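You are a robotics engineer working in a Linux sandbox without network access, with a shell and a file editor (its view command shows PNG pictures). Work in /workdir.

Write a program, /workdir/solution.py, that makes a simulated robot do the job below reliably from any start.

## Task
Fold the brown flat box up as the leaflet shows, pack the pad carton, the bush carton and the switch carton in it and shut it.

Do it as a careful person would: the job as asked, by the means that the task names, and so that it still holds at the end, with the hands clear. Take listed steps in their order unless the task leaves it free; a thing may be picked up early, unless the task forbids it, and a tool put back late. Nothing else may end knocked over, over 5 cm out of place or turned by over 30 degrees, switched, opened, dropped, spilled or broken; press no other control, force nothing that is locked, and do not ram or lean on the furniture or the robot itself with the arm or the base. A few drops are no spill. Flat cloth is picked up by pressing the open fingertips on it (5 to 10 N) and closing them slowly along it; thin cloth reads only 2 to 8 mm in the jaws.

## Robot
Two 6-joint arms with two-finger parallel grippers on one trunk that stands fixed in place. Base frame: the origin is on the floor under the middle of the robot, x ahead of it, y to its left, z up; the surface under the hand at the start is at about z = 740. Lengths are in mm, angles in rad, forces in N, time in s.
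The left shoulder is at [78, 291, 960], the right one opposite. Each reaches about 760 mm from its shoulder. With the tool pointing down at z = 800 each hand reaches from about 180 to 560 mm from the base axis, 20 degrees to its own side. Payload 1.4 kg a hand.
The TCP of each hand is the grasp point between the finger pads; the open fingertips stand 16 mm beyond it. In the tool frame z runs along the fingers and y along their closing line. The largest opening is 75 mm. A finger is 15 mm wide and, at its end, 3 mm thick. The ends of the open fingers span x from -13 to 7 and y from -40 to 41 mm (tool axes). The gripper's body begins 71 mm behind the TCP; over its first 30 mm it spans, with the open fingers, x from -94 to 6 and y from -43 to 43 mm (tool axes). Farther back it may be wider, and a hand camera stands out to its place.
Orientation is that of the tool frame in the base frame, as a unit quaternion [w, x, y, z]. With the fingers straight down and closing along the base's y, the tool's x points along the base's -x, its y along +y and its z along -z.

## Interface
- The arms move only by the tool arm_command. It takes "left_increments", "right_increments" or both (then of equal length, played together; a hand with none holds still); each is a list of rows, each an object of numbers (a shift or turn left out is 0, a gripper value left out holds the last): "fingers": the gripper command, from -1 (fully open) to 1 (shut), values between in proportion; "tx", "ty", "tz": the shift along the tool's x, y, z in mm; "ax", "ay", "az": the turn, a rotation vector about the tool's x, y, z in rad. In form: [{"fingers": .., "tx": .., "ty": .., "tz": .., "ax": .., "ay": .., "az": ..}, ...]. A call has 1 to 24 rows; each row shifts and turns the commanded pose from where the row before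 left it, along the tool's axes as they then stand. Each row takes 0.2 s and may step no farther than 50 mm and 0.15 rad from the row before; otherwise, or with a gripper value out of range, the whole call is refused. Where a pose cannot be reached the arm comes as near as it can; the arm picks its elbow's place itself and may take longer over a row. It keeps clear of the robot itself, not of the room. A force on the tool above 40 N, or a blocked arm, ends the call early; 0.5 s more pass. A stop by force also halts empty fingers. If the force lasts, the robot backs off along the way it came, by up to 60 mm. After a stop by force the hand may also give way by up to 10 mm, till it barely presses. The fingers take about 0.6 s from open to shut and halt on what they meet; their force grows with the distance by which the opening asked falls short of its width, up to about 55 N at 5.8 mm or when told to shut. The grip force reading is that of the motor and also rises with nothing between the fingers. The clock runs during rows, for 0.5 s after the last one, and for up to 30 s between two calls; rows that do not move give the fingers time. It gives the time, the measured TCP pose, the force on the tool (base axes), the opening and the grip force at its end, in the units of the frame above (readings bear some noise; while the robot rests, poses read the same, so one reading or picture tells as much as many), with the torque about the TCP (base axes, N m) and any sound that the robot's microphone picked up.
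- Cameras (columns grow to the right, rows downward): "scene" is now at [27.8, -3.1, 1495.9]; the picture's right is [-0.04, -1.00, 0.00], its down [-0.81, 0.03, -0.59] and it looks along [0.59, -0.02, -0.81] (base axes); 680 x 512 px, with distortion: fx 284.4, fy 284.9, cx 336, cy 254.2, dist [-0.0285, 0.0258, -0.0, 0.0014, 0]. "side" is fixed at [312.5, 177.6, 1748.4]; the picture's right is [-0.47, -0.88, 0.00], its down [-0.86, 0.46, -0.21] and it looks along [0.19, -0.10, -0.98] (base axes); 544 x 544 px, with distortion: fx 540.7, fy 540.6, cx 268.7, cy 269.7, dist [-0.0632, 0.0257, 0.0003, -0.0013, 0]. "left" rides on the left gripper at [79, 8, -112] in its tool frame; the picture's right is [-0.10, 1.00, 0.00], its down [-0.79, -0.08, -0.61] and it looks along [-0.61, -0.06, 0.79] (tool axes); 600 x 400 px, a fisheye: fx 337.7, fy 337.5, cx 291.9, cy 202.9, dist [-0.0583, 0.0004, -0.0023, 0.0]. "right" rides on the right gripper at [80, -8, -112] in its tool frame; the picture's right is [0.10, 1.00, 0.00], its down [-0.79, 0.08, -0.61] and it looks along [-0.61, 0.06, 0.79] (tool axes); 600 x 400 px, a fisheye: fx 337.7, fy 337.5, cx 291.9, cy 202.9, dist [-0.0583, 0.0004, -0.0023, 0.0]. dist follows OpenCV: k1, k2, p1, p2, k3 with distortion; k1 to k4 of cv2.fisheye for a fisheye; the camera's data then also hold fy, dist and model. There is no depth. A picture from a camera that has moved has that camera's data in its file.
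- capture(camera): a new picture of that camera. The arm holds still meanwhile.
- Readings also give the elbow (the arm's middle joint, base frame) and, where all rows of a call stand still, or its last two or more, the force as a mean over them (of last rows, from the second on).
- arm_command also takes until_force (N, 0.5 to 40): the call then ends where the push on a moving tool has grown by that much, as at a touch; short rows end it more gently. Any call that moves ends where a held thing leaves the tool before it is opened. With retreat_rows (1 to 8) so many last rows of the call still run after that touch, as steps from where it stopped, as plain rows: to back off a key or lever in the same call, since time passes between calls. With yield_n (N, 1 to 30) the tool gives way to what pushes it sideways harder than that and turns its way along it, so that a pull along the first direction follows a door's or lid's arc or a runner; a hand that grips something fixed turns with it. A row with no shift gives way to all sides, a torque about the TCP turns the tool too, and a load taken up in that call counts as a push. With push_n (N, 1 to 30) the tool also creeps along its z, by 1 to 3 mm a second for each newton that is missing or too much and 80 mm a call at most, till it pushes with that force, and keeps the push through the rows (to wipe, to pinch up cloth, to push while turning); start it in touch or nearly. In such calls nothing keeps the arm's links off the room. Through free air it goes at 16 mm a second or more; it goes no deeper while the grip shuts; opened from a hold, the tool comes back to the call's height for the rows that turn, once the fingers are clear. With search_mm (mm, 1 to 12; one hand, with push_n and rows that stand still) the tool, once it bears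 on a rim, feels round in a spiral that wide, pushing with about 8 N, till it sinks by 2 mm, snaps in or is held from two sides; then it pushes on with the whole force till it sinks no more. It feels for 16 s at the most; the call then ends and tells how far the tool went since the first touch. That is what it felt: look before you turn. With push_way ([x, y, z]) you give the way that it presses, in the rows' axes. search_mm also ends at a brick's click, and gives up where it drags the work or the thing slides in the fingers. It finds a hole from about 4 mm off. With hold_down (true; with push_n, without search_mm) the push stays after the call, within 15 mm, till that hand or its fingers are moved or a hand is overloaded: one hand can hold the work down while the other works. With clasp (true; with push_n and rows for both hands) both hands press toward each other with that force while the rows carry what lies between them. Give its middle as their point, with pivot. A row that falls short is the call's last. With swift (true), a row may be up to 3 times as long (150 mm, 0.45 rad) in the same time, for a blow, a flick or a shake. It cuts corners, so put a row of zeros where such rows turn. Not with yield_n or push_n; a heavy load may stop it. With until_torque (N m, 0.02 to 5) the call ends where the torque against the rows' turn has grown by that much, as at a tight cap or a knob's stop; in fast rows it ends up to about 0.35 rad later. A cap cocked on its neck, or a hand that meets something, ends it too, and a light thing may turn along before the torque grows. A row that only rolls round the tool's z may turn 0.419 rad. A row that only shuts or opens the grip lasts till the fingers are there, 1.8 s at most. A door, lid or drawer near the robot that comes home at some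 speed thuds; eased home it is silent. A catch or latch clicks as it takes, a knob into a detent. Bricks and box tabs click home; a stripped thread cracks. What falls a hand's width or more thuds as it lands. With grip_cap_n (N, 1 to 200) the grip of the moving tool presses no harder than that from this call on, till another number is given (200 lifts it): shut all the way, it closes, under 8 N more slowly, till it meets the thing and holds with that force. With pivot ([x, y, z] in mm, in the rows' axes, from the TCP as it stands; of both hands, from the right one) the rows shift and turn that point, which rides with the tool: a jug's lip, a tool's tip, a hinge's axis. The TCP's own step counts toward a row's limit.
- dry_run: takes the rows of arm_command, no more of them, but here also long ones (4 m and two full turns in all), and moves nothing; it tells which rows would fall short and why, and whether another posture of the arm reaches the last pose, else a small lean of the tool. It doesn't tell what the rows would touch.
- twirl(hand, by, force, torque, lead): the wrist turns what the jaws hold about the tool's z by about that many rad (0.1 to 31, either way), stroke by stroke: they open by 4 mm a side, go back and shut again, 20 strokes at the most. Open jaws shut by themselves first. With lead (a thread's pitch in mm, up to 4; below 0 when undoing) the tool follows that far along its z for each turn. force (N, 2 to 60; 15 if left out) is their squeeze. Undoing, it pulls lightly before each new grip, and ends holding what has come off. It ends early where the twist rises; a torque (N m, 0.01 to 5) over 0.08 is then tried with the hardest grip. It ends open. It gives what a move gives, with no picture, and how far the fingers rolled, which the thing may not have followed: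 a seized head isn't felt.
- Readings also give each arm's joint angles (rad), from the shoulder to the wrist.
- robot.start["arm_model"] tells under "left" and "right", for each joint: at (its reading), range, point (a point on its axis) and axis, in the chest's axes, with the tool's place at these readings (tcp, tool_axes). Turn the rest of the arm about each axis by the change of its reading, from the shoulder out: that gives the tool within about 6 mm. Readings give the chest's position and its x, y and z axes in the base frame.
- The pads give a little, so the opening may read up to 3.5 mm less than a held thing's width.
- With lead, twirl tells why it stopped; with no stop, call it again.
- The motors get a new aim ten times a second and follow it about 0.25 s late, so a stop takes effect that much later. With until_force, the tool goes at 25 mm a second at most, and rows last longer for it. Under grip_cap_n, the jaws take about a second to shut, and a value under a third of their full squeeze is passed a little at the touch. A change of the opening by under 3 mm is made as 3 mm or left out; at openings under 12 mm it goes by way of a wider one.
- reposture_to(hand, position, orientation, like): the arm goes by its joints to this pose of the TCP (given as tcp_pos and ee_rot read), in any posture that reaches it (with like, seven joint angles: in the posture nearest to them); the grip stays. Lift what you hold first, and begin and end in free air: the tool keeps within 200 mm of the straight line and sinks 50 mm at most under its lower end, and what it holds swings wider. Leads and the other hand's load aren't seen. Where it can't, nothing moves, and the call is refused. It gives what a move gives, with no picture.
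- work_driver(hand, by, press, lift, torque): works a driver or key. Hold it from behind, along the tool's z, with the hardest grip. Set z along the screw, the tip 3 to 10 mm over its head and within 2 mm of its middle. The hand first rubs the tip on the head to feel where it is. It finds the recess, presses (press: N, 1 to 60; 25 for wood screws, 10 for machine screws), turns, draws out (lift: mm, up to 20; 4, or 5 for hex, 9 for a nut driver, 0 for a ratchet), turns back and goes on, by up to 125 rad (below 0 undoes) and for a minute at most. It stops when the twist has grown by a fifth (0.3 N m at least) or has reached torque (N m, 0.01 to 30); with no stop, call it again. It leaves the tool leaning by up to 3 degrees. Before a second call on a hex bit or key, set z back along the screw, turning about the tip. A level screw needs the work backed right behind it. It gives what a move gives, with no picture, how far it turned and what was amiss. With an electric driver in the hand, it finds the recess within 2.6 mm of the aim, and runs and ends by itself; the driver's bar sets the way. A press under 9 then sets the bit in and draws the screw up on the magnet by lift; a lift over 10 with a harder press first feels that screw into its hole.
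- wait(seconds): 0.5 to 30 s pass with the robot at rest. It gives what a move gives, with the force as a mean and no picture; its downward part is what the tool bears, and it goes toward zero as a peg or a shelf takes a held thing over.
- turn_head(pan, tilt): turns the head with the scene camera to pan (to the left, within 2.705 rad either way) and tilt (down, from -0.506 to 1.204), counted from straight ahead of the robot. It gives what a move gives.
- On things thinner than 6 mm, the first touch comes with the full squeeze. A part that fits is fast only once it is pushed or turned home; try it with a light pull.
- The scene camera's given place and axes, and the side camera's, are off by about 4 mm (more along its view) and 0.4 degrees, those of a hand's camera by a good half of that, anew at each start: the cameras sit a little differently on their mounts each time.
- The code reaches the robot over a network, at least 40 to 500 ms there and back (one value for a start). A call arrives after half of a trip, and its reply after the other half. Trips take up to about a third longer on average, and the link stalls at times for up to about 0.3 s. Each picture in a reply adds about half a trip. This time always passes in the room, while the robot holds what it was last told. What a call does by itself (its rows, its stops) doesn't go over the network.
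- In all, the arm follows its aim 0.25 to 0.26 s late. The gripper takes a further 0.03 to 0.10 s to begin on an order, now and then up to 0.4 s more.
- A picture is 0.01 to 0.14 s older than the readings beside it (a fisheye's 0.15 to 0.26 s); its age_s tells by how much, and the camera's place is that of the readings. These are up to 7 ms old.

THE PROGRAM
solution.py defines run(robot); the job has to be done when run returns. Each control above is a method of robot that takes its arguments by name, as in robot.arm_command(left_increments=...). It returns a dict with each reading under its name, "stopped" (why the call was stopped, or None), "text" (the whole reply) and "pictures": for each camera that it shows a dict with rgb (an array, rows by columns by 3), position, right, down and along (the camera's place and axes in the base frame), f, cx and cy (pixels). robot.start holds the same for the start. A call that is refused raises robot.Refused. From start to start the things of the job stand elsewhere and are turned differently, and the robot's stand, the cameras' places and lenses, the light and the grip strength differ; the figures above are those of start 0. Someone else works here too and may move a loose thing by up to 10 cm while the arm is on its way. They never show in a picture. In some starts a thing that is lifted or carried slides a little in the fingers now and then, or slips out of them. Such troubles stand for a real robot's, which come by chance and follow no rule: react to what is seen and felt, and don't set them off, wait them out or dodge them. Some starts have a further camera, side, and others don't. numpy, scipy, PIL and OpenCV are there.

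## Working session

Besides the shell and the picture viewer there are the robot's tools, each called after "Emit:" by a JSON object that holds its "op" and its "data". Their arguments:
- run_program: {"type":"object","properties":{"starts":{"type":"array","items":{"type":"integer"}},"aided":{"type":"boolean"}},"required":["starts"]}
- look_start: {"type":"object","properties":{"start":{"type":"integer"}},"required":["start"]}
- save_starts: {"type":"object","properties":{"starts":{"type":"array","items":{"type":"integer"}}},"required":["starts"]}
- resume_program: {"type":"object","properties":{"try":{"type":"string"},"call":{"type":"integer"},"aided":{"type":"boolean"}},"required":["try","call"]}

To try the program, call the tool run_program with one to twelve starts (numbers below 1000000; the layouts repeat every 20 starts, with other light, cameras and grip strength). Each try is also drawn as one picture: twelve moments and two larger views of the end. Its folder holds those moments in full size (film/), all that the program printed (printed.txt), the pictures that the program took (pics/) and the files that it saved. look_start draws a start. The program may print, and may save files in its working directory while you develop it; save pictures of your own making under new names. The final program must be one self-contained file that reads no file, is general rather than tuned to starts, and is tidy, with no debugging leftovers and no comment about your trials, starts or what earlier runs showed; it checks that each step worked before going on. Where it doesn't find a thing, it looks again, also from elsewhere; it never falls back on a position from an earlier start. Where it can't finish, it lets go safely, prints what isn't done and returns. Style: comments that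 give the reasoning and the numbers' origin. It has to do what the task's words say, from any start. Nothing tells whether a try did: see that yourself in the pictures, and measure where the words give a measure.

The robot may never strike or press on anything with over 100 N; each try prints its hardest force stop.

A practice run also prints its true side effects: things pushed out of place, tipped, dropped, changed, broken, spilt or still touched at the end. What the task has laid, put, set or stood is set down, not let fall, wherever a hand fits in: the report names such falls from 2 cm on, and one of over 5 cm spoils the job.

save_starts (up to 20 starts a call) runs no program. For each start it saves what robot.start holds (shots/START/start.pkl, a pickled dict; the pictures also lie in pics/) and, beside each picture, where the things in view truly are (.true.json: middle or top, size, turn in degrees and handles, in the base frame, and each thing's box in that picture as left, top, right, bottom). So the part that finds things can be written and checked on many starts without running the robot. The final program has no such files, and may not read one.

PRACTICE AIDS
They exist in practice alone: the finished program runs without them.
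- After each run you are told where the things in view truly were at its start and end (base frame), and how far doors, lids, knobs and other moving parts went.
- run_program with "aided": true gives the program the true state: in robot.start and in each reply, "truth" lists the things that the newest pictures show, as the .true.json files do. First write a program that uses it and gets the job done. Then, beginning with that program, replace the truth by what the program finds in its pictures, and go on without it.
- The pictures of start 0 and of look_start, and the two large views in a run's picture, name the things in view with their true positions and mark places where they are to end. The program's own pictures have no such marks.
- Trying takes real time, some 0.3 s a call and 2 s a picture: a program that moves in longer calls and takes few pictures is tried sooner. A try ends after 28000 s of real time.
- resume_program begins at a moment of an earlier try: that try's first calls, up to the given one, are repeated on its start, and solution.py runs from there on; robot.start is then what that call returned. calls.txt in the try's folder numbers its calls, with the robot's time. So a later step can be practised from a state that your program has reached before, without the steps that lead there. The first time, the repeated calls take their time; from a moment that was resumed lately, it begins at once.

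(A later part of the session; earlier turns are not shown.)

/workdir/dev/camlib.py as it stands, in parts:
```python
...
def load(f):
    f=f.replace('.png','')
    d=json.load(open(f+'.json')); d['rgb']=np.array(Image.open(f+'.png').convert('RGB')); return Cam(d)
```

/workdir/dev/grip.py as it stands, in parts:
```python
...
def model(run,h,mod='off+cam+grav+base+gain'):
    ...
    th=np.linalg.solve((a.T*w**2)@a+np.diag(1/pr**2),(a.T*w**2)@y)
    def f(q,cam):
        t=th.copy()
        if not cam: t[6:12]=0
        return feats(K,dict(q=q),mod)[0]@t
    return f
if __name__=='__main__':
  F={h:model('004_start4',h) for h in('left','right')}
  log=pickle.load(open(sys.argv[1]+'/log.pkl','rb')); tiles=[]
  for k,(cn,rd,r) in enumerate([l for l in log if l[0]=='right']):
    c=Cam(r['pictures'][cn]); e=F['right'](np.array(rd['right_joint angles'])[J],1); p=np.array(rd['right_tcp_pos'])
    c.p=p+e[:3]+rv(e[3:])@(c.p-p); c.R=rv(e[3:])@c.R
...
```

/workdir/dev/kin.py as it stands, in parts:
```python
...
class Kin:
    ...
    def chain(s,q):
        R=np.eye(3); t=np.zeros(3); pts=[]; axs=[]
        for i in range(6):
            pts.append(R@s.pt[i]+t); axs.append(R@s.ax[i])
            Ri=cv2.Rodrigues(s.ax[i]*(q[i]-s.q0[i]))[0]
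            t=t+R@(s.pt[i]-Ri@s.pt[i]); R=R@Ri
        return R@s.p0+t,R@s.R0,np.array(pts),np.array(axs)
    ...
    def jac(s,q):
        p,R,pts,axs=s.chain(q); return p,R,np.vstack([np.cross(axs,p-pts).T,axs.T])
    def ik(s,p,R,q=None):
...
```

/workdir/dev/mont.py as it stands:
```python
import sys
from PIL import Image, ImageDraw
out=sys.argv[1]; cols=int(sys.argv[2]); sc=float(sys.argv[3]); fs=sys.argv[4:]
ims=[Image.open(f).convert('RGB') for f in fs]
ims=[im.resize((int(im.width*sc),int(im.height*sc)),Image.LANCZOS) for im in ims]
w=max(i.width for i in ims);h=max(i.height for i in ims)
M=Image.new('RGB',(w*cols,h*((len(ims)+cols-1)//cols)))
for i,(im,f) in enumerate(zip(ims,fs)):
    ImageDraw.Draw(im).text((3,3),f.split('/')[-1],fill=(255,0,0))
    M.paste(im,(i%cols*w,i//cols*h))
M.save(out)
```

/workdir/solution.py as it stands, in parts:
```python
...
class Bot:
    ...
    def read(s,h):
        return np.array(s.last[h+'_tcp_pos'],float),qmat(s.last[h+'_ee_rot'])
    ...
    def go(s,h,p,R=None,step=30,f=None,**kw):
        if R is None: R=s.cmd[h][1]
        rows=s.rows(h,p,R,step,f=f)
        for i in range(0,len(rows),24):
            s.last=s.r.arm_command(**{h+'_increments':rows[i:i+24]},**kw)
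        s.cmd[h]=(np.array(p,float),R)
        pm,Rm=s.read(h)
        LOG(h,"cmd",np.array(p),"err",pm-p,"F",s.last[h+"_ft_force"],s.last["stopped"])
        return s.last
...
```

Emit:
{"op": "run_program", "data": {"starts": [4]}}

```text
start 4: the program ran to its end; ended at 22 s after 17 calls; force stops 0; side effects: none; picture: runs/006_start4/film.png
truly, at the start (base frame, mm): brown flat box middle [295.0, -14.0, 741.0], turned -178.0 degrees; pad carton middle [271.0, 326.0, 748.0], turned 116.0 degrees; brown flat box inside top [295.0, -16.0, 743.0], turned -178.0 degrees; bush carton middle [503.0, -250.0, 750.0], turned -6.0 degrees; switch carton middle [396.0, -402.0, 751.0], turned 65.0 degrees; brown flat box front wall middle [291.0, 83.0, 741.0], turned to -0.0 degrees (shut 90.0, open 0.0); brown flat box wall top middle [290.0, 112.0, 741.0], turned to -0.0 degrees (shut 90.0, open 0.0); brown flat box left lid wing middle [419.0, -202.0, 741.0], turned to 0.0 degrees (shut 90.0, open 0.0); brown flat box inner wall middle [289.0, 140.0, 741.0], turned to -0.0 degrees (shut 90.0, open 0.0); brown flat box lid middle [303.0, -203.0, 741.0], turned to 0.0 degrees (shut 90.0, open 0.0); brown flat box left front ear middle [418.0, 89.0, 741.0], turned to -0.0 degrees (shut 90.0, open 0.0); brown flat box left back ear middle [426.0, -106.0, 741.0], turned to 0.0 degrees (shut 90.0, open 0.0); brown flat box back wall middle [299.0, -111.0, 741.0], turned to -0.0 degrees (shut 90.0, open 0.0); brown flat box lid flap middle [306.0, -291.0, 741.0], turned to 0.0 degrees (shut 90.0, open 0.0); brown flat box left side middle [422.0, -9.0, 741.0], turned to 0.0 degrees (shut 90.0, open 0.0); brown flat box right front ear middle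 [164.0, 78.0, 741.0], turned to -0.0 degrees (shut 90.0, open 0.0)
truly, at the end (base frame, mm): brown flat box middle [295.0, -14.0, 741.0], turned -178.0 degrees; pad carton middle [271.0, 326.0, 748.0], turned 116.0 degrees; brown flat box inside top [295.0, -16.0, 743.0], turned -178.0 degrees; bush carton middle [503.0, -250.0, 750.0], turned -6.0 degrees; switch carton middle [396.0, -402.0, 751.0], turned 65.0 degrees; brown flat box wall top middle [290.0, 112.0, 741.0], turned to -0.0 degrees (shut 90.0, open 0.0); brown flat box front wall middle [291.0, 83.0, 741.0], turned to -0.0 degrees (shut 90.0, open 0.0); brown flat box inner wall middle [289.0, 140.0, 741.0], turned to -0.0 degrees (shut 90.0, open 0.0); brown flat box left front ear middle [418.0, 89.0, 741.0], turned to -0.0 degrees (shut 90.0, open 0.0); brown flat box left side middle [422.0, -9.0, 741.0], turned to 0.0 degrees (shut 90.0, open 0.0); brown flat box right front ear middle [164.0, 78.0, 741.0], turned to -0.0 degrees (shut 90.0, open 0.0); brown flat box right side middle [168.0, -19.0, 741.0], turned to 0.0 degrees (shut 90.0, open 0.0); brown flat box back wall middle [299.0, -111.0, 741.0], turned to -0.0 degrees (shut 90.0, open 0.0); brown flat box left back ear middle [426.0, -106.0, 741.0], turned to 0.0 degrees (shut 90.0, open 0.0); brown flat box right back ear middle [172.0, -116.0, 741.0], turned to 0.0 degrees (shut 90.0, open 0.0); brown flat box lid middle [303.0, -203.0, 741.0], turned to 0.0 degrees (shut 90.0, open 0.0)
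truly, parts that move: brown flat box front wall turns from 90 (shut) to 0 (open) degrees: -0 at the start, -0 to -0 on the way, -0 at the end; brown flat box wall top turns from 90 (shut) to 0 (open) degrees: -0 at the start, -0 to -0 on the way, -0 at the end; brown flat box left lid wing turns from 90 (shut) to 0 (open) degrees: 0 at the start, 0 to 0 on the way, 0 at the end; brown flat box inner wall turns from 90 (shut) to 0 (open) degrees: -0 at the start, -0 to -0 on the way, -0 at the end; brown flat box lid turns from 90 (shut) to 0 (open) degrees: 0 at the start, 0 to 0 on the way, 0 at the end; brown flat box left front ear turns from 90 (shut) to 0 (open) degrees: -0 at the start, -0 to -0 on the way, -0 at the end; brown flat box left back ear turns from 90 (shut) to 0 (open) degrees: 0 at the start, 0 to 0 on the way, 0 at the end; brown flat box back wall turns from 90 (shut) to 0 (open) degrees: -0 at the start, -0 to -0 on the way, -0 at the end
```

```bash
cd /workdir; R=$(ls -d runs/* | tail -1); python3 dev/grip.py $R
```

```text
(no output)
```

View /workdir/pics/m.png

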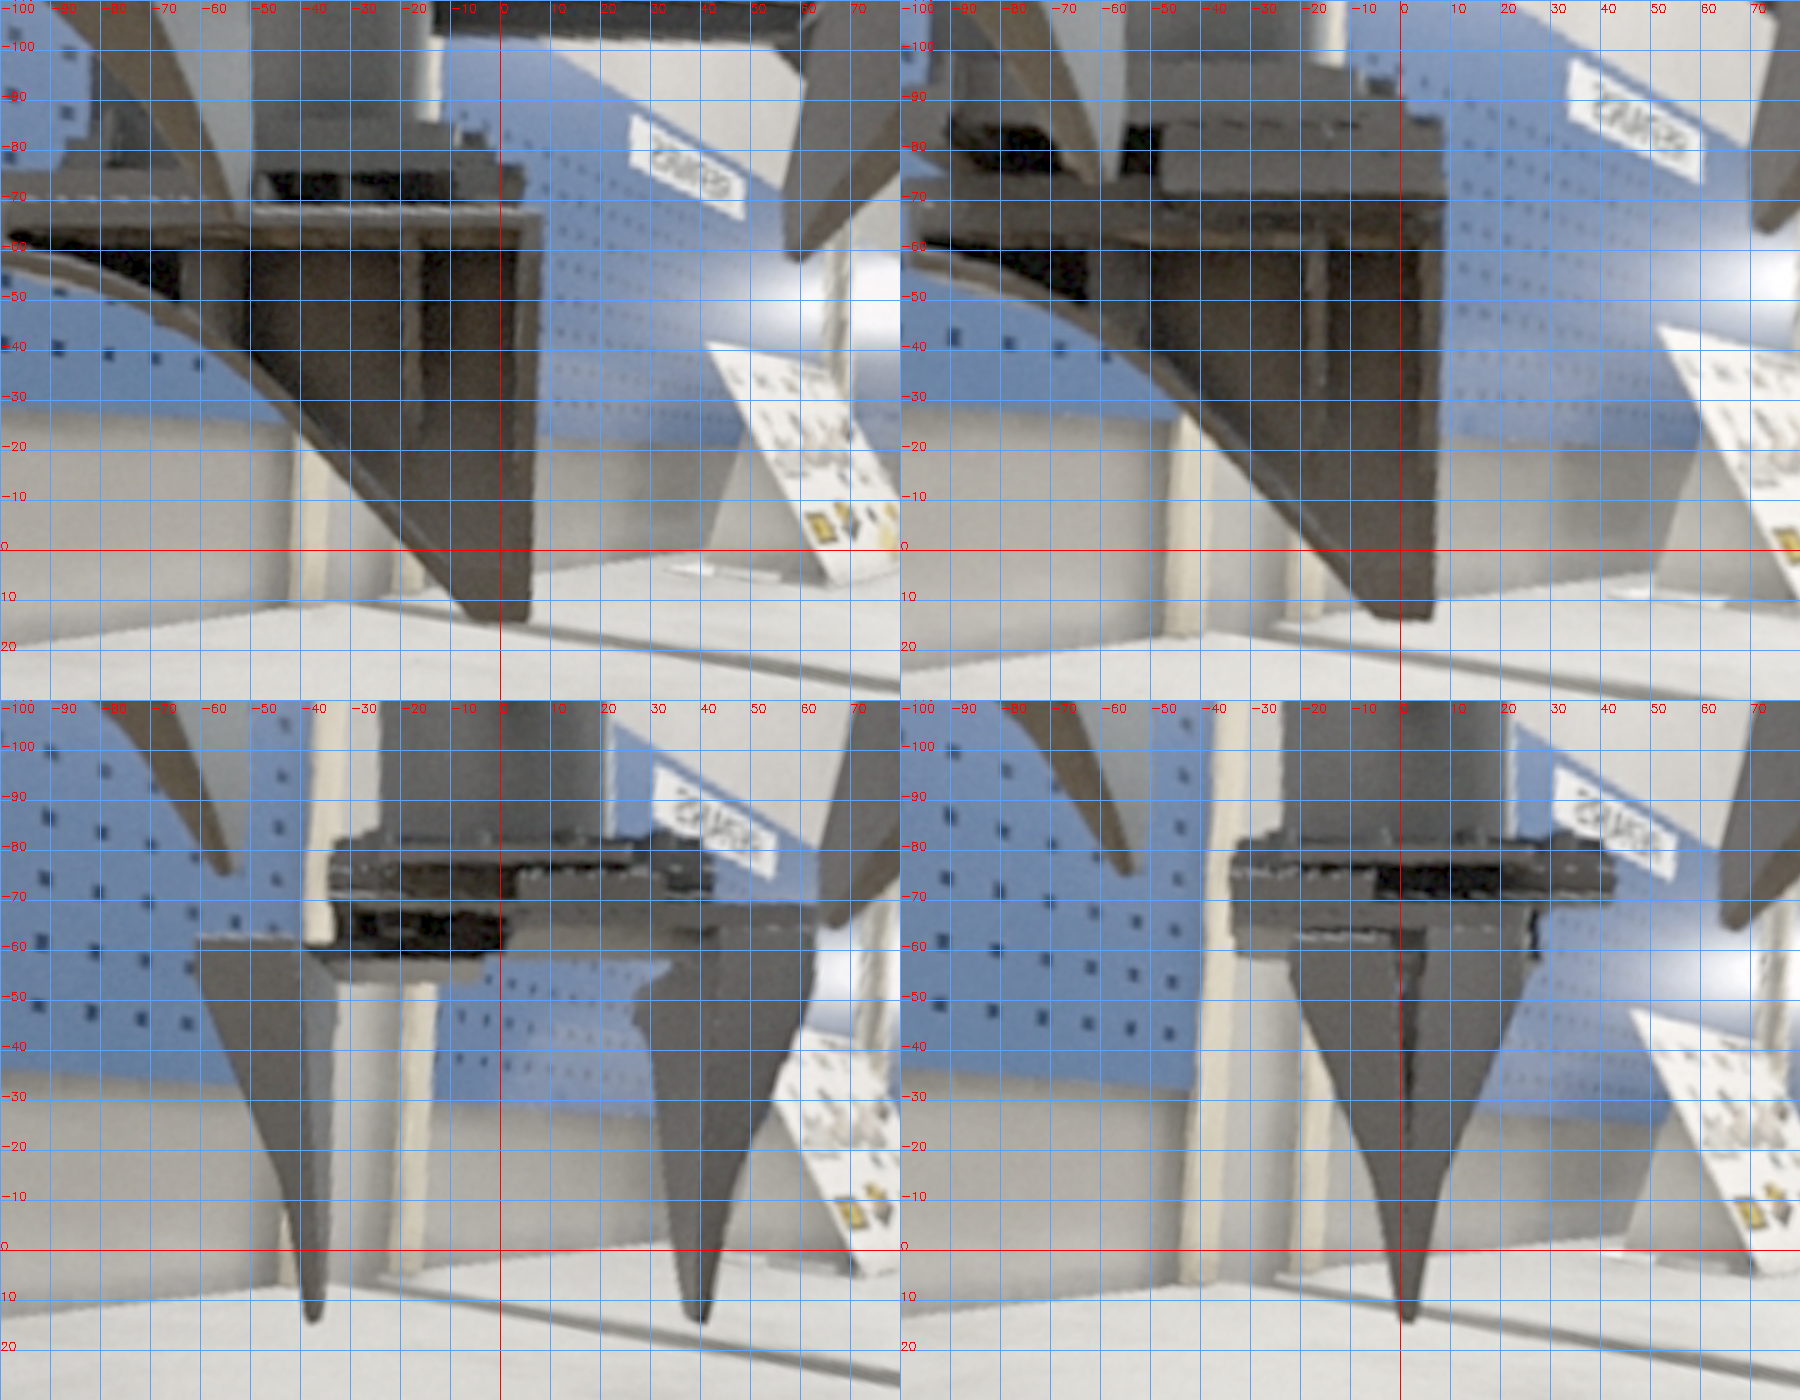

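```bash
cd /workdir
cat > dev/bot.py <<'E'
import numpy as np, cv2, pickle
from scipy.spatial.transform import Rotation as Rot
np.set_printoptions(suppress=True,precision=1,linewidth=200)
def qmat(q): return Rot.from_quat([q[1],q[2],q[3],q[0]]).as_matrix()
def rv(v): return cv2.Rodrigues(np.asarray(v,float))[0]
def lg(R): return Rot.from_matrix(R).as_rotvec()
def Rz(a): return rv([0,0,a])
def unit(v):
    v=np.asarray(v,float); return v/np.linalg.norm(v)
def sk(v): return np.array([[0,-v[2],v[1]],[v[2],0,-v[0]],[-v[1],v[0],0]])
DOWN=np.diag([-1.,1,-1]); D2R=np.pi/180; UP=np.array([0,0,1.])
V=lambda *a:np.array(a,float)
_f=open('log.txt','w')
def LOG(*a): print(*a,file=_f,flush=True)
exec(open('/workdir/dev/kin.py').read())
def grav(K,q):
    p,R,pts,axs=K.chain(q)
    ms=[(1,(pts[1]+pts[2])/2,1.47),(2,(pts[2]+pts[3])/2,.98),(3,pts[4],.47),(4,pts[5],.4),(5,p+R@[-35,0,-100],.7)]
    t=np.zeros(6)
    for l,c,m in ms:
        t[:l+1]+=np.cross(c-pts[:l+1],[0,0,-9.81*m]).__mul__(axs[:l+1]).sum(1)/1000
    return t
class Arm:
    def __init__(s,start,h):
        s.h=h; s.K=Kin(start,h); s.th=np.zeros(28); s.update(start); s.cmd=(s.pr,s.Rr); s.goal=s.true(); s.qg=s.q
    def update(s,r):
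        h=s.h; s.q=np.array(r[h+'_joint angles'])[J]; s.pr=np.array(r[h+'_tcp_pos'],float); s.Rr=qmat(r[h+'_ee_rot']); s.F=np.array(r[h+'_ft_force']); s.open=r[h+'_opening']
    def feats(s,q,cam=0):
        p,R,Jq=s.K.jac(q); I=np.eye(3);Z=0*I
        return np.hstack([Jq,np.block([[R,Z],[Z,R]])*cam,(Jq*grav(s.K,q))[:,1:5],np.block([[I,-sk(p-s.K.pt[0])],[Z,I]]),Jq*(q-[0.7,.6,1.6,.9,1.57,0])])
    def true(s):
        e=s.feats(s.q)@s.th; return s.pr+e[:3],rv(e[3:])@s.Rr
    def pt(s,t): p,R=s.true(); return p+R@t
    def tocmd(s,p,R):
        q,m=s.K.ik(p,R,s.qg); e=s.feats(q)@s.th
        pc,Rc=p-e[:3],rv(-e[3:])@R
        s.qg,m=s.K.ik(pc,Rc,q)
        if m<0.01: raise RuntimeError(f'{s.h} unreachable {p} {R[:,2]*10} {s.qg*57.3} {m}')
        return pc,Rc
class Bot:
    def __init__(s,robot):
        s.r=robot; s.last=robot.start; s.A={h:Arm(robot.start,h) for h in('left','right')}; s.L=s.A['left']; s.R=s.A['right']; s.rec=[]
    def upd(s,r):
        s.last=r
        for a in s.A.values(): a.update(r)
    def rows(s,a,way,step,astep,tool):
        out=[]
        for w in way:
            p,R=np.array(w[0],float),w[1]; f=w[2] if len(w)>2 else None
            p0,R0=a.goal; p0=p0+R0@tool; om=lg(R0.T@R)
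            n=int(max(1,np.ceil(np.linalg.norm(p-p0)/step-1e-6),np.ceil(np.linalg.norm(om)/astep)))
            for i in range(1,n+1):
                Ri=R0@rv(om*i/n); pi=p0+(p-p0)*i/n-Ri@tool
                pc,Rc=a.tocmd(pi,Ri); t=a.cmd[1].T@(pc-a.cmd[0]); o=lg(a.cmd[1].T@Rc)
                d=dict(tx=t[0],ty=t[1],tz=t[2],ax=o[0],ay=o[1],az=o[2])
                if f is not None: d['fingers']=f
                out.append({k:float(v) for k,v in d.items()}); a.cmd=(pc,Rc); a.goal=(pi,Ri)
        return out
    def go(s,a,way,step=30,astep=.11,tool=V(0,0,0),tag='',**kw):
        rows=s.rows(a,way,step,astep,tool)
        for i in range(0,len(rows),24):
            s.upd(s.r.arm_command(**{a.h+'_increments':rows[i:i+24]},**kw))
            if s.last['stopped']: LOG('STOP',s.last['stopped']); break
        s.rec.append((a.h,a.cmd,a.qg,a.q))
        if tag is not None: LOG(tag,a.h[0],'at',a.pt(tool),'err',a.pt(tool)-way[-1][0],'F',a.F,'op',a.open,s.angles(),*[l for l in s.last['text'].split('\n') if 'sound' in l or 'short' in l])
    def angles(s):
        o=''
        for t in s.last.get('truth',[]):
            n=t['name'].replace('brown flat box','').strip()
            if 'now' in t and abs(t['now'])>.4: o+=' %s=%.0f'%(''.join(w[0] for w in n.split()) if n!='lid' else 'lid',t['now'])
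            if n=='': o=' box%s y%d t%d'%([int(v) for v in t['centre']],t['yaw'],t['tilt'])+o
        return o
    def snap(s,c):
        r=s.r.capture(camera=c); return r
def frame(z,y):
    z=unit(z); y=unit(y-z*(z@y)); return np.array([np.cross(y,z),y,z]).T
E
cat > dev/mkcal.py <<'E'
exec(open('dev/grip.py').read().split("if __name__")[0].replace("    def f(q,cam)","    return th\n    def f(q,cam)"))
pickle.dump({h:model('004_start4',h) for h in('left','right')},open('dev/cal4.pkl','wb'))
E
python3 dev/mkcal.py
cat > dev/e4.py <<'E'
exec(open('/workdir/dev/bot.py').read())
def run(robot):
    b=Bot(robot); L,R=b.L,b.R
    for h,th in pickle.load(open('/workdir/dev/cal4.pkl','rb')).items(): b.A[h].th=th; b.A[h].goal=b.A[h].true()
    tb=V(295.1,-14.3,740); Rb=Rz(182.2*D2R); W=lambda x,y,z:tb+Rb@V(x,y,z)
    TIP=V(0,0,15)
    b.go(R,[([300,-420,950],DOWN)]); b.go(L,[([300,420,950],DOWN)]); b.snap('side')
    # left holds base, right lifts lid flap
    b.go(L,[(W(0,0,100),Rz(-.8)@DOWN,1)],tool=TIP)
    b.go(L,[(W(0,150,100),Rz(-.8)@DOWN,1),(W(0,150,20),Rz(-.8)@DOWN)],tool=TIP)
    for z in (8,3,-2,-7,-12,-17): b.go(L,[(W(0,150,z),Rz(-.8)@DOWN)],tool=TIP,step=5,tag='hold%d'%z)
    out=Rb[:,1]; al=40*D2R
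    Rs=frame(-out*np.sin(al)-UP*np.cos(al),V(0,1,0)); T=V(0,-37.5,15)
    b.go(R,[(W(0,312,60),Rs,-1),(W(0,312,15),Rs)],tool=T)
    for z in (8,4,0,-4,-8): b.go(R,[(W(0,312,z),Rs)],tool=T,step=5,tag='down%d'%z)
    b.snap('right')
    for y in (300,294,288,282): b.go(R,[(W(0,y,-5),Rs)],tool=T,step=5,tag='in%d'%y)
    b.snap('right'); b.snap('side')
    for z in (2,8,14,20,26): b.go(R,[(W(0,282-z*.3,z),Rs)],tool=T,step=5,tag='up%d'%z)
    b.snap('right'); b.snap('side')
E
cp dev/e4.py solution.py
```

```text
(no output)
```

Emit:
{"op": "run_program", "data": {"starts": [4], "aided": true}}

```text
start 4: the program crashed; ended at 10 s after 4 calls; force stops 0; side effects: none; picture: runs/007_start4/film.png
truly, at the start (base frame, mm): brown flat box middle [295.0, -14.0, 741.0], turned -178.0 degrees; pad carton middle [271.0, 326.0, 748.0], turned 116.0 degrees; brown flat box inside top [295.0, -16.0, 743.0], turned -178.0 degrees; bush carton middle [503.0, -250.0, 750.0], turned -6.0 degrees; switch carton middle [396.0, -402.0, 751.0], turned 65.0 degrees; brown flat box front wall middle [291.0, 83.0, 741.0], turned to -0.0 degrees (shut 90.0, open 0.0); brown flat box wall top middle [290.0, 112.0, 741.0], turned to -0.0 degrees (shut 90.0, open 0.0); brown flat box left lid wing middle [419.0, -202.0, 741.0], turned to 0.0 degrees (shut 90.0, open 0.0); brown flat box inner wall middle [289.0, 140.0, 741.0], turned to -0.0 degrees (shut 90.0, open 0.0); brown flat box lid middle [303.0, -203.0, 741.0], turned to 0.0 degrees (shut 90.0, open 0.0); brown flat box left front ear middle [418.0, 89.0, 741.0], turned to -0.0 degrees (shut 90.0, open 0.0); brown flat box left back ear middle [426.0, -106.0, 741.0], turned to 0.0 degrees (shut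 90.0, open 0.0); brown flat box back wall middle [299.0, -111.0, 741.0], turned to -0.0 degrees (shut 90.0, open 0.0); brown flat box lid flap middle [306.0, -291.0, 741.0], turned to 0.0 degrees (shut 90.0, open 0.0); brown flat box left side middle [422.0, -9.0, 741.0], turned to 0.0 degrees (shut 90.0, open 0.0); brown flat box right front ear middle [164.0, 78.0, 741.0], turned to -0.0 degrees (shut 90.0, open 0.0)
truly, at the end (base frame, mm): brown flat box middle [295.0, -14.0, 741.0], turned -178.0 degrees; pad carton middle [271.0, 326.0, 748.0], turned 116.0 degrees; brown flat box inside top [295.0, -16.0, 743.0], turned -178.0 degrees; bush carton middle [503.0, -250.0, 750.0], turned -6.0 degrees; switch carton middle [396.0, -402.0, 751.0], turned 65.0 degrees; brown flat box front wall middle [291.0, 83.0, 741.0], turned to -0.0 degrees (shut 90.0, open 0.0); brown flat box back wall middle [299.0, -111.0, 741.0], turned to -0.0 degrees (shut 90.0, open 0.0); brown flat box left side middle [422.0, -9.0, 741.0], turned to 0.0 degrees (shut 90.0, open 0.0); brown flat box wall top middle [290.0, 112.0, 741.0], turned to -0.0 degrees (shut 90.0, open 0.0); brown flat box right side middle [168.0, -19.0, 741.0], turned to 0.0 degrees (shut 90.0, open 0.0); brown flat box inner wall middle [289.0, 140.0, 741.0], turned to -0.0 degrees (shut 90.0, open 0.0); brown flat box left front ear middle [418.0, 89.0, 741.0], turned to -0.0 degrees (shut 90.0, open 0.0); brown flat box left back ear middle [426.0, -106.0, 741.0], turned to 0.0 degrees (shut 90.0, open 0.0); brown flat box right front ear middle [164.0, 78.0, 741.0], turned to -0.0 degrees (shut 90.0, open 0.0); brown flat box right back ear middle [172.0, -116.0, 741.0], turned to 0.0 degrees (shut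 90.0, open 0.0); brown flat box lid middle [303.0, -203.0, 741.0], turned to 0.0 degrees (shut 90.0, open 0.0)
truly, parts that move: brown flat box front wall turns from 90 (shut) to 0 (open) degrees: -0 at the start, -0 to -0 on the way, -0 at the end; brown flat box wall top turns from 90 (shut) to 0 (open) degrees: -0 at the start, -0 to -0 on the way, -0 at the end; brown flat box left lid wing turns from 90 (shut) to 0 (open) degrees: 0 at the start, 0 to 0 on the way, 0 at the end; brown flat box inner wall turns from 90 (shut) to 0 (open) degrees: -0 at the start, -0 to -0 on the way, -0 at the end; brown flat box lid turns from 90 (shut) to 0 (open) degrees: 0 at the start, 0 to 0 on the way, 0 at the end; brown flat box left front ear turns from 90 (shut) to 0 (open) degrees: -0 at the start, -0 to -0 on the way, -0 at the end; brown flat box left back ear turns from 90 (shut) to 0 (open) degrees: 0 at the start, 0 to 0 on the way, 0 at the end; brown flat box back wall turns from 90 (shut) to 0 (open) degrees: -0 at the start, -0 to -0 on the way, -0 at the end
Traceback (most recent call last):
  File "solution.py", line 10, in run
    b.go(L,[(W(0,150,100),Rz(-.8)@DOWN,1),(W(0,150,20),Rz(-.8)@DOWN)],tool=TIP)
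    ~~~~^^^^^^^^^^^^^^^^^^^^^^^^^^^^^^^^^^^^^^^^^^^^^^^^^^^^^^^^^^^^^^^^^^^^^^^
  File "<string>", line 60, in go
  File "<string>", line 54, in rows
  File "<string>", line 38, in tocmd
RuntimeError: left unreachable [ 299.7 -134.2  855. ] [  0.   0. -10.] [60.4 83.2 -4.6 98.  88.6 15.9] -9
```

```bash
cd /workdir; R=$(ls -d runs/* | tail -1); cat $R/log.txt; ls $R/pics/*png
```

```text
 r at [ 300.4 -419.9  948.3] err [ 0.4  0.1 -1.7] F [ 1.8 -0.1  0. ] op 75.0  box[295, -14, 741] y-178 t0
 l at [296.4 418.4 949.2] err [-3.6 -1.6 -0.8] F [-1.2 -1.4 -0.7] op 75.0  box[295, -14, 741] y-178 t0
 l at [296.5 -14.4 841.9] err [ 1.4 -0.1  1.9] F [-3.   2.9 -0.2] op 0.0  box[295, -14, 741] y-178 t0
runs/007_start4/pics/000_left.png
runs/007_start4/pics/000_right.png
runs/007_start4/pics/000_scene.png
runs/007_start4/pics/000_side.png
runs/007_start4/pics/004_side.png
```

```bash
cd /workdir; cat >> dev/bot.py <<'E'
def nat(a,p,tilt=0,roll=0):
    return Rz(np.arctan2(p[1]-a.K.pt[0,1],p[0]-a.K.pt[0,0]))@rv([0,-tilt*D2R,0])@Rz(roll*D2R)@DOWN
E
sed -i 's/Rz(-.8)@DOWN/nat(L,W(0,150,0),20)/g' dev/e4.py; cp dev/e4.py solution.py
```

```text
(no output)
```

Emit:
{"op": "run_program", "data": {"starts": [4], "aided": true}}

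```text
start 4: the program ran to its end; ended at 40 s after 31 calls; force stops 0; side effects: kit box lid is still touched; picture: runs/008_start4/film.png
truly, at the start (base frame, mm): brown flat box middle [295.0, -14.0, 741.0], turned -178.0 degrees; pad carton middle [271.0, 326.0, 748.0], turned 116.0 degrees; brown flat box inside top [295.0, -16.0, 743.0], turned -178.0 degrees; bush carton middle [503.0, -250.0, 750.0], turned -6.0 degrees; switch carton middle [396.0, -402.0, 751.0], turned 65.0 degrees; brown flat box front wall middle [291.0, 83.0, 741.0], turned to -0.0 degrees (shut 90.0, open 0.0); brown flat box wall top middle [290.0, 112.0, 741.0], turned to -0.0 degrees (shut 90.0, open 0.0); brown flat box left lid wing middle [419.0, -202.0, 741.0], turned to 0.0 degrees (shut 90.0, open 0.0); brown flat box inner wall middle [289.0, 140.0, 741.0], turned to -0.0 degrees (shut 90.0, open 0.0); brown flat box lid middle [303.0, -203.0, 741.0], turned to 0.0 degrees (shut 90.0, open 0.0); brown flat box left front ear middle [418.0, 89.0, 741.0], turned to -0.0 degrees (shut 90.0, open 0.0); brown flat box left back ear middle [426.0, -106.0, 741.0], turned to 0.0 degrees (shut 90.0, open 0.0); brown flat box back wall middle [299.0, -111.0, 741.0], turned to -0.0 degrees (shut 90.0, open 0.0); brown flat box lid flap middle [306.0, -291.0, 741.0], turned to 0.0 degrees (shut 90.0, open 0.0); brown flat box left side middle [422.0, -9.0, 741.0], turned to 0.0 degrees (shut 90.0, open 0.0); brown flat box right front ear middle [164.0, 78.0, 741.0], turned to -0.0 degrees (shut 90.0, open 0.0)
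truly, at the end (base frame, mm): brown flat box middle [295.0, -14.0, 742.0], turned -178.0 degrees; pad carton middle [271.0, 326.0, 748.0], turned 116.0 degrees; brown flat box inside top [295.0, -15.0, 743.0], turned -178.0 degrees; bush carton middle [503.0, -250.0, 750.0], turned -6.0 degrees; switch carton middle [396.0, -402.0, 751.0], turned 65.0 degrees; brown flat box lid middle [303.0, -203.0, 741.0], turned to 0.0 degrees (shut 90.0, open 0.0); brown flat box lid flap middle [307.0, -290.0, 741.0], turned to 0.0 degrees (shut 90.0, open 0.0); brown flat box back wall middle [299.0, -111.0, 741.0], turned to -0.0 degrees (shut 90.0, open 0.0); brown flat box right lid wing middle [187.0, -211.0, 742.0], turned to 0.1 degrees (shut 90.0, open 0.0); brown flat box left lid wing middle [419.0, -201.0, 742.0], turned to 0.1 degrees (shut 90.0, open 0.0); brown flat box right back ear middle [172.0, -116.0, 742.0], turned to 0.0 degrees (shut 90.0, open 0.0); brown flat box left back ear middle [426.0, -105.0, 742.0], turned to 0.0 degrees (shut 90.0, open 0.0); brown flat box right side middle [168.0, -19.0, 742.0], turned to 0.0 degrees (shut 90.0, open 0.0); brown flat box left side middle [422.0, -9.0, 742.0], turned to 0.0 degrees (shut 90.0, open 0.0); brown flat box front wall middle [291.0, 83.0, 741.0], turned to -0.0 degrees (shut 90.0, open 0.0); brown flat box wall top middle [290.0, 112.0, 741.0], turned to 0.0 degrees (shut 90.0, open 0.0)
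truly, parts that move: brown flat box front wall turns from 90 (shut) to 0 (open) degrees: -0 at the start, -0 to -0 on the way, -0 at the end; brown flat box wall top turns from 90 (shut) to 0 (open) degrees: -0 at the start, -0 to -0 on the way, 0 at the end; brown flat box left lid wing turns from 90 (shut) to 0 (open) degrees: 0 at the start, 0 to 0.1 on the way, 0.1 at the end; brown flat box inner wall turns from 90 (shut) to 0 (open) degrees: -0 at the start, -0 to -0 on the way, -0 at the end; brown flat box lid turns from 90 (shut) to 0 (open) degrees: 0 at the start, 0 to 0 on the way, 0 at the end; brown flat box left front ear turns from 90 (shut) to 0 (open) degrees: -0 at the start, -0 to -0 on the way, -0 at the end; brown flat box left back ear turns from 90 (shut) to 0 (open) degrees: 0 at the start, 0 to 0 on the way, 0 at the end; brown flat box back wall turns from 90 (shut) to 0 (open) degrees: -0 at the start, -0 to -0 on the way, -0 at the end
```

```bash
cd /workdir; R=$(ls -d runs/* | tail -1); cat $R/log.txt; python3 dev/mont.py pics/m.png 3 1 $(ls $R/pics/*png | tail -5)
```

```text
 r at [ 299.5 -420.   948.5] err [-0.5 -0.  -1.5] F [ 0.7  0.5 -0.4] op 75.0  box[295, -14, 741] y-178 t0
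 l at [295.8 419.4 949.1] err [-4.2 -0.6 -0.9] F [-0.6 -1.2 -0.3] op 75.0  box[295, -14, 741] y-178 t0
 l at [293.7 -11.8 840.4] err [-1.4  2.5  0.4] F [-0.8  0.4  1.3] op 0.0  box[295, -14, 741] y-178 t0
 l at [ 302.3 -166.9  768.5] err [ 1.5 -2.7  8.5] F [-0.7  3.1  1. ] op 0.0  box[295, -14, 741] y-178 t0
hold8 l at [ 302.4 -167.2  756.7] err [ 1.5 -3.   8.7] F [0.9 0.3 0.8] op 0.0  box[295, -14, 741] y-178 t0
hold3 l at [ 302.4 -166.5  750.2] err [ 1.6 -2.3  7.2] F [0.2 0.6 0.7] op 0.0  box[295, -14, 741] y-178 t0
hold-2 l at [ 302.5 -167.7  745.9] err [ 1.7 -3.5  7.9] F [ 0.6 -1.1  0.8] op 0.0  box[295, -14, 741] y-178 t0
hold-7 l at [ 303.1 -167.6  742.7] err [ 2.3 -3.4  9.7] F [0.  2.1 2.8] op 0.0  box[295, -14, 742] y-178 t0
hold-12 l at [ 302.4 -167.7  742.5] err [ 1.6 -3.5 14.5] F [-2.6  3.7  3.5] op 0.0  box[295, -14, 742] y-178 t0
hold-17 l at [ 302.3 -167.8  742.2] err [ 1.5 -3.6 19.2] F [-1.   3.3  6.1] op 0.0  box[295, -14, 741] y-178 t0
 r at [ 308.6 -330.8  758.9] err [ 1.5 -4.7  3.9] F [-0.6 -1.3  1.3] op 75.0  box[295, -14, 742] y-178 t0
down8 r at [ 308.7 -330.3  751.3] err [ 1.6 -4.2  3.3] F [-0.5  0.   0.5] op 75.0  box[295, -14, 742] y-178 t0
down4 r at [ 308.8 -330.1  746.6] err [ 1.8 -4.   2.6] F [ 1.  -0.8  0.7] op 75.0  box[295, -14, 741] y-178 t0
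down0 r at [ 308.7 -330.   744.6] err [ 1.7 -3.9  4.6] F [ 0.4 -2.2  5.4] op 74.9  box[295, -14, 742] y-178 t0
down-4 r at [ 308.8 -330.1  744.5] err [ 1.8 -4.   8.5] F [ 0.5 -1.8  5.8] op 74.9  box[295, -14, 742] y-178 t0
down-8 r at [ 309.1 -330.2  744.2] err [ 2.  -4.1 12.2] F [-1.1 -1.2  8.9] op 74.9  box[295, -14, 742] y-178 t0
in300 r at [ 309.8 -328.8  744.2] err [  3.2 -14.8   9.2] F [ 1.1 -8.2  8.9] op 74.9  box[295, -14, 742] y-178 t0
in294 r at [ 310.3 -327.7  744.3] err [  3.9 -19.6   9.3] F [ 1.2 -9.8 10.8] op 75.0  box[295, -14, 742] y-178 t0
in288 r at [ 312.1 -322.8  744.1] err [  5.9 -20.7   9.1] F [ 2.  -9.1  9.8] op 75.0  box[295, -14, 742] y-178 t0
in282 r at [ 313.8 -318.6  744.3] err [  7.9 -22.5   9.3] F [ 2.  -9.  10.2] op 75.0  box[295, -14, 742] y-178 t0
up2 r at [ 312.9 -309.   744.5] err [  7.  -13.5   2.5] F [ 1.7 -3.8  5.1] op 75.0  box[295, -14, 742] y-178 t0
up8 r at [ 312.5 -308.7  744.5] err [  6.6 -15.   -3.5] F [ 1.1 -5.7  1.9] op 75.0  box[295, -14, 742] y-178 t0
up14 r at [ 313.1 -307.1  747.3] err [  7.3 -15.2  -6.7] F [ 2.1 -4.2  0.3] op 75.0  box[295, -14, 742] y-178 t0
up20 r at [ 306.5 -294.4  755.1] err [ 0.8 -4.3 -4.9] F [ 0.9 -1.  -1.2] op 75.0  box[295, -14, 742] y-178 t0
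up26 r at [ 306.5 -291.2  760.4] err [ 0.9 -2.9 -5.6] F [ 1.5 -0.8 -2.1] op 75.0  box[295, -14, 742] y-178 t0
```

View /workdir/pics/m.png

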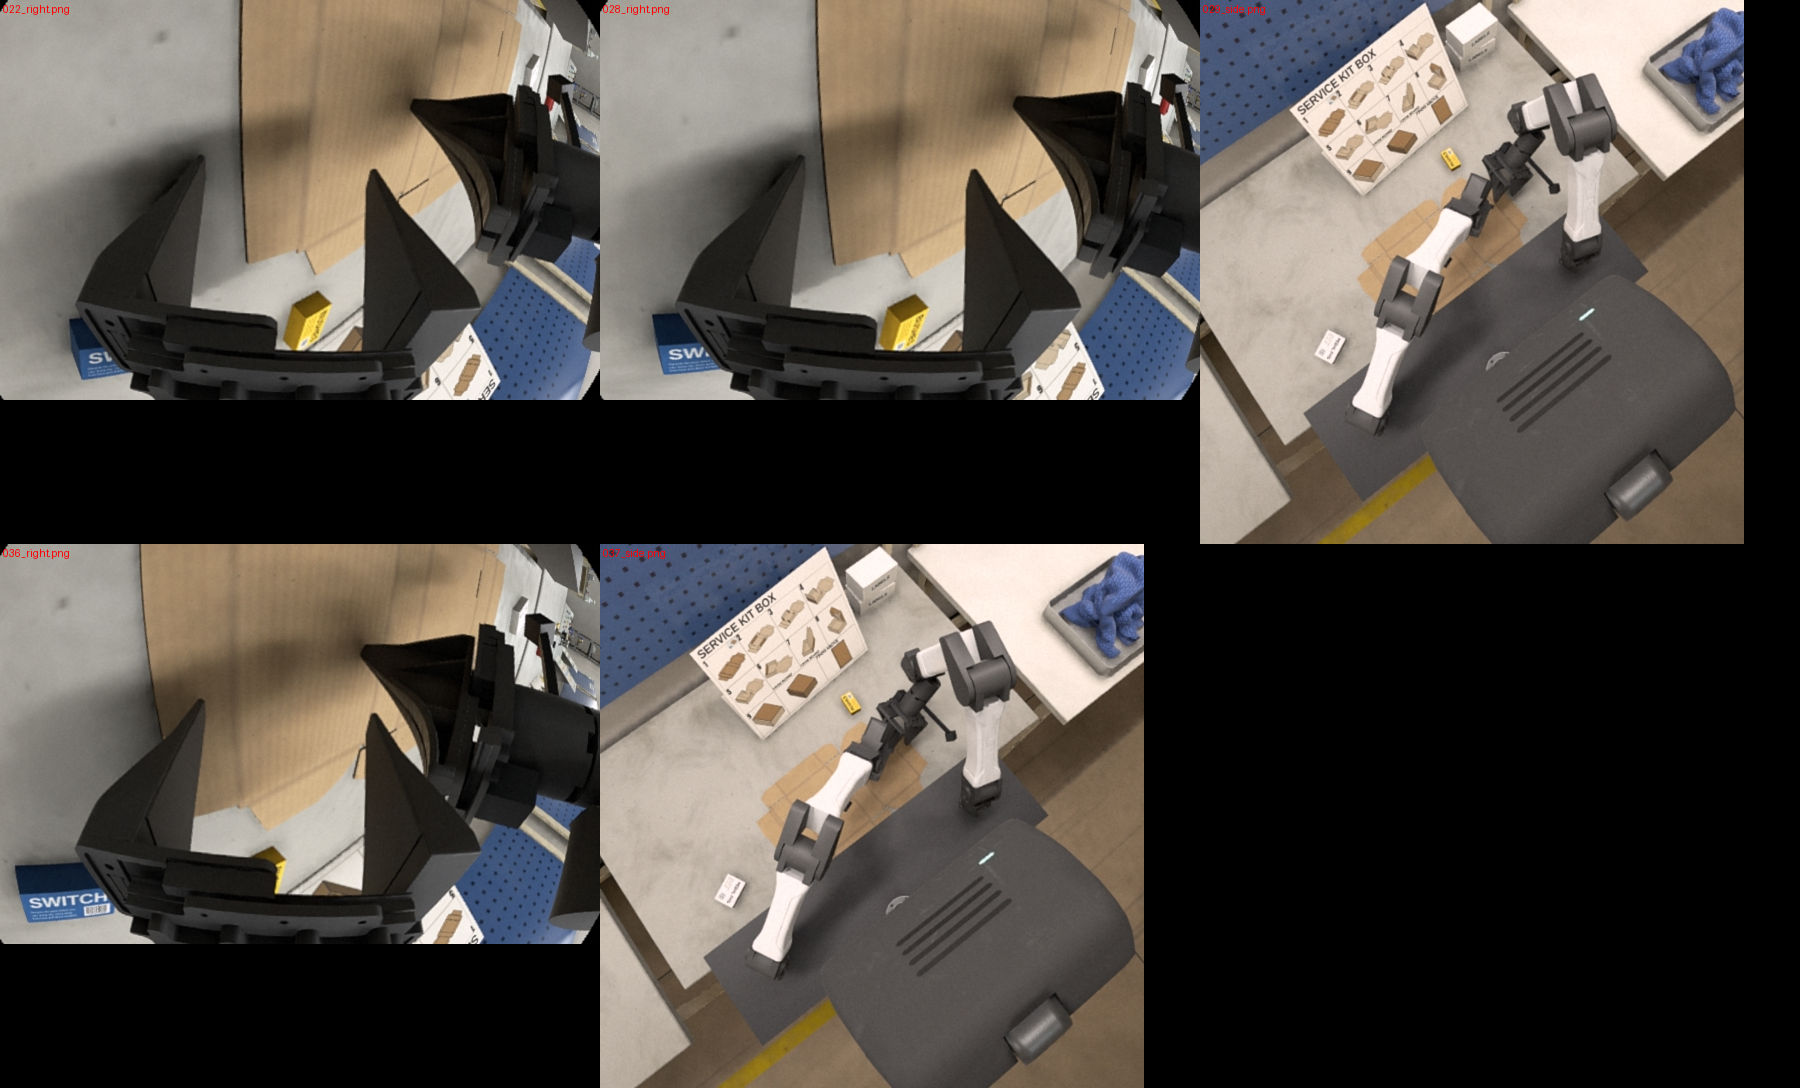

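```bash
cd /workdir; cat > dev/e4.py <<'E'
exec(open('/workdir/dev/bot.py').read())
def run(robot):
    b=Bot(robot); L,R=b.L,b.R
    for h,th in pickle.load(open('/workdir/dev/cal4.pkl','rb')).items(): b.A[h].th=th; b.A[h].goal=b.A[h].true()
    tb=V(295.1,-14.3,740); Rb=Rz(182.2*D2R); W=lambda x,y,z:tb+Rb@V(x,y,z)
    TIP=V(0,0,15)
    b.go(R,[([300,-420,950],DOWN)],tag=None); b.go(L,[([300,420,950],DOWN)],tag=None); b.snap('side')
    Rh=nat(L,W(0,100,0),20)
    b.go(L,[(W(0,0,100),Rh,1),(W(0,110,20),Rh)],tool=TIP,tag=None)
    b.go(L,[(W(0,110,-40),Rh)],tool=TIP,step=5,tag='hold')
    out=Rb[:,1]; T=V(0,-37.5,15)
    for al in (10,25,55):
        LOG('---',al); al*=D2R
        Rs=frame(-out*np.sin(al)-UP*np.cos(al),V(0,1,0))
        b.go(R,[(W(0,306,60),Rs,-1),(W(0,306,15),Rs)],tool=T,tag=None)
        b.go(R,[(W(0,306,-3),Rs)],tool=T,step=5,tag='down')
        for y in (290,275): b.go(R,[(W(0,y,-1),Rs)],tool=T,step=5,tag='in%d'%y)
        for z in (6,10,14,18,24,30): b.go(R,[(W(0,275,z),Rs)],tool=T,step=3,tag='up%d'%z)
        b.go(R,[(W(0,320,30),Rs)],tool=T,step=10,tag='out')
E
cp dev/e4.py solution.py
```

```text
(no output)
```

Emit:
{"op": "run_program", "data": {"starts": [4], "aided": true}}

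```text
start 4: the program ran to its end; ended at 63 s after 38 calls; force stops 0; side effects: kit box back is still touched; picture: runs/009_start4/film.png
truly, at the start (base frame, mm): brown flat box middle [295.0, -14.0, 741.0], turned -178.0 degrees; pad carton middle [271.0, 326.0, 748.0], turned 116.0 degrees; brown flat box inside top [295.0, -16.0, 743.0], turned -178.0 degrees; bush carton middle [503.0, -250.0, 750.0], turned -6.0 degrees; switch carton middle [396.0, -402.0, 751.0], turned 65.0 degrees; brown flat box front wall middle [291.0, 83.0, 741.0], turned to -0.0 degrees (shut 90.0, open 0.0); brown flat box wall top middle [290.0, 112.0, 741.0], turned to -0.0 degrees (shut 90.0, open 0.0); brown flat box left lid wing middle [419.0, -202.0, 741.0], turned to 0.0 degrees (shut 90.0, open 0.0); brown flat box inner wall middle [289.0, 140.0, 741.0], turned to -0.0 degrees (shut 90.0, open 0.0); brown flat box lid middle [303.0, -203.0, 741.0], turned to 0.0 degrees (shut 90.0, open 0.0); brown flat box left front ear middle [418.0, 89.0, 741.0], turned to -0.0 degrees (shut 90.0, open 0.0); brown flat box left back ear middle [426.0, -106.0, 741.0], turned to 0.0 degrees (shut 90.0, open 0.0); brown flat box back wall middle [299.0, -111.0, 741.0], turned to -0.0 degrees (shut 90.0, open 0.0); brown flat box lid flap middle [306.0, -291.0, 741.0], turned to 0.0 degrees (shut 90.0, open 0.0); brown flat box left side middle [422.0, -9.0, 741.0], turned to 0.0 degrees (shut 90.0, open 0.0); brown flat box right front ear middle [164.0, 78.0, 741.0], turned to -0.0 degrees (shut 90.0, open 0.0)
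truly, at the end (base frame, mm): brown flat box middle [297.0, -18.0, 741.0], turned -178.0 degrees; pad carton middle [271.0, 326.0, 748.0], turned 116.0 degrees; brown flat box inside top [297.0, -20.0, 743.0], turned -178.0 degrees; bush carton middle [503.0, -250.0, 750.0], turned -6.0 degrees; switch carton middle [401.0, -377.0, 751.0], turned 65.0 degrees; brown flat box back wall middle [301.0, -115.0, 741.0], turned to -0.0 degrees (shut 90.0, open 0.0); brown flat box lid flap middle [309.0, -295.0, 742.0], turned to -0.0 degrees (shut 90.0, open 0.0); brown flat box lid middle [305.0, -207.0, 741.0], turned to 0.1 degrees (shut 90.0, open 0.0); brown flat box right back ear middle [174.0, -120.0, 742.0], turned to 0.0 degrees (shut 90.0, open 0.0); brown flat box left back ear middle [428.0, -110.0, 742.0], turned to 0.1 degrees (shut 90.0, open 0.0); brown flat box right lid wing middle [189.0, -215.0, 742.0], turned to 0.1 degrees (shut 90.0, open 0.0); brown flat box left lid wing middle [421.0, -205.0, 742.0], turned to 0.1 degrees (shut 90.0, open 0.0); brown flat box right side middle [170.0, -23.0, 742.0], turned to 0.0 degrees (shut 90.0, open 0.0); brown flat box left side middle [424.0, -13.0, 742.0], turned to 0.0 degrees (shut 90.0, open 0.0); brown flat box front wall middle [293.0, 79.0, 742.0], turned to -0.0 degrees (shut 90.0, open 0.0); brown flat box wall top middle [292.0, 108.0, 742.0], turned to -0.0 degrees (shut 90.0, open 0.0)
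truly, parts that move: brown flat box front wall turns from 90 (shut) to 0 (open) degrees: -0 at the start, -0 to -0 on the way, -0 at the end; brown flat box wall top turns from 90 (shut) to 0 (open) degrees: -0 at the start, -0 to -0 on the way, -0 at the end; brown flat box left lid wing turns from 90 (shut) to 0 (open) degrees: 0 at the start, 0 to 0.1 on the way, 0.1 at the end; brown flat box inner wall turns from 90 (shut) to 0 (open) degrees: -0 at the start, -0 to -0 on the way, -0 at the end; brown flat box lid turns from 90 (shut) to 0 (open) degrees: 0 at the start, 0 to 7.5 on the way, 0.1 at the end; brown flat box left front ear turns from 90 (shut) to 0 (open) degrees: -0 at the start, -0 to -0 on the way, -0 at the end; brown flat box left back ear turns from 90 (shut) to 0 (open) degrees: 0 at the start, 0 to 0.1 on the way, 0.1 at the end; brown flat box back wall turns from 90 (shut) to 0 (open) degrees: -0 at the start, -0.1 to -0 on the way, -0 at the end
```

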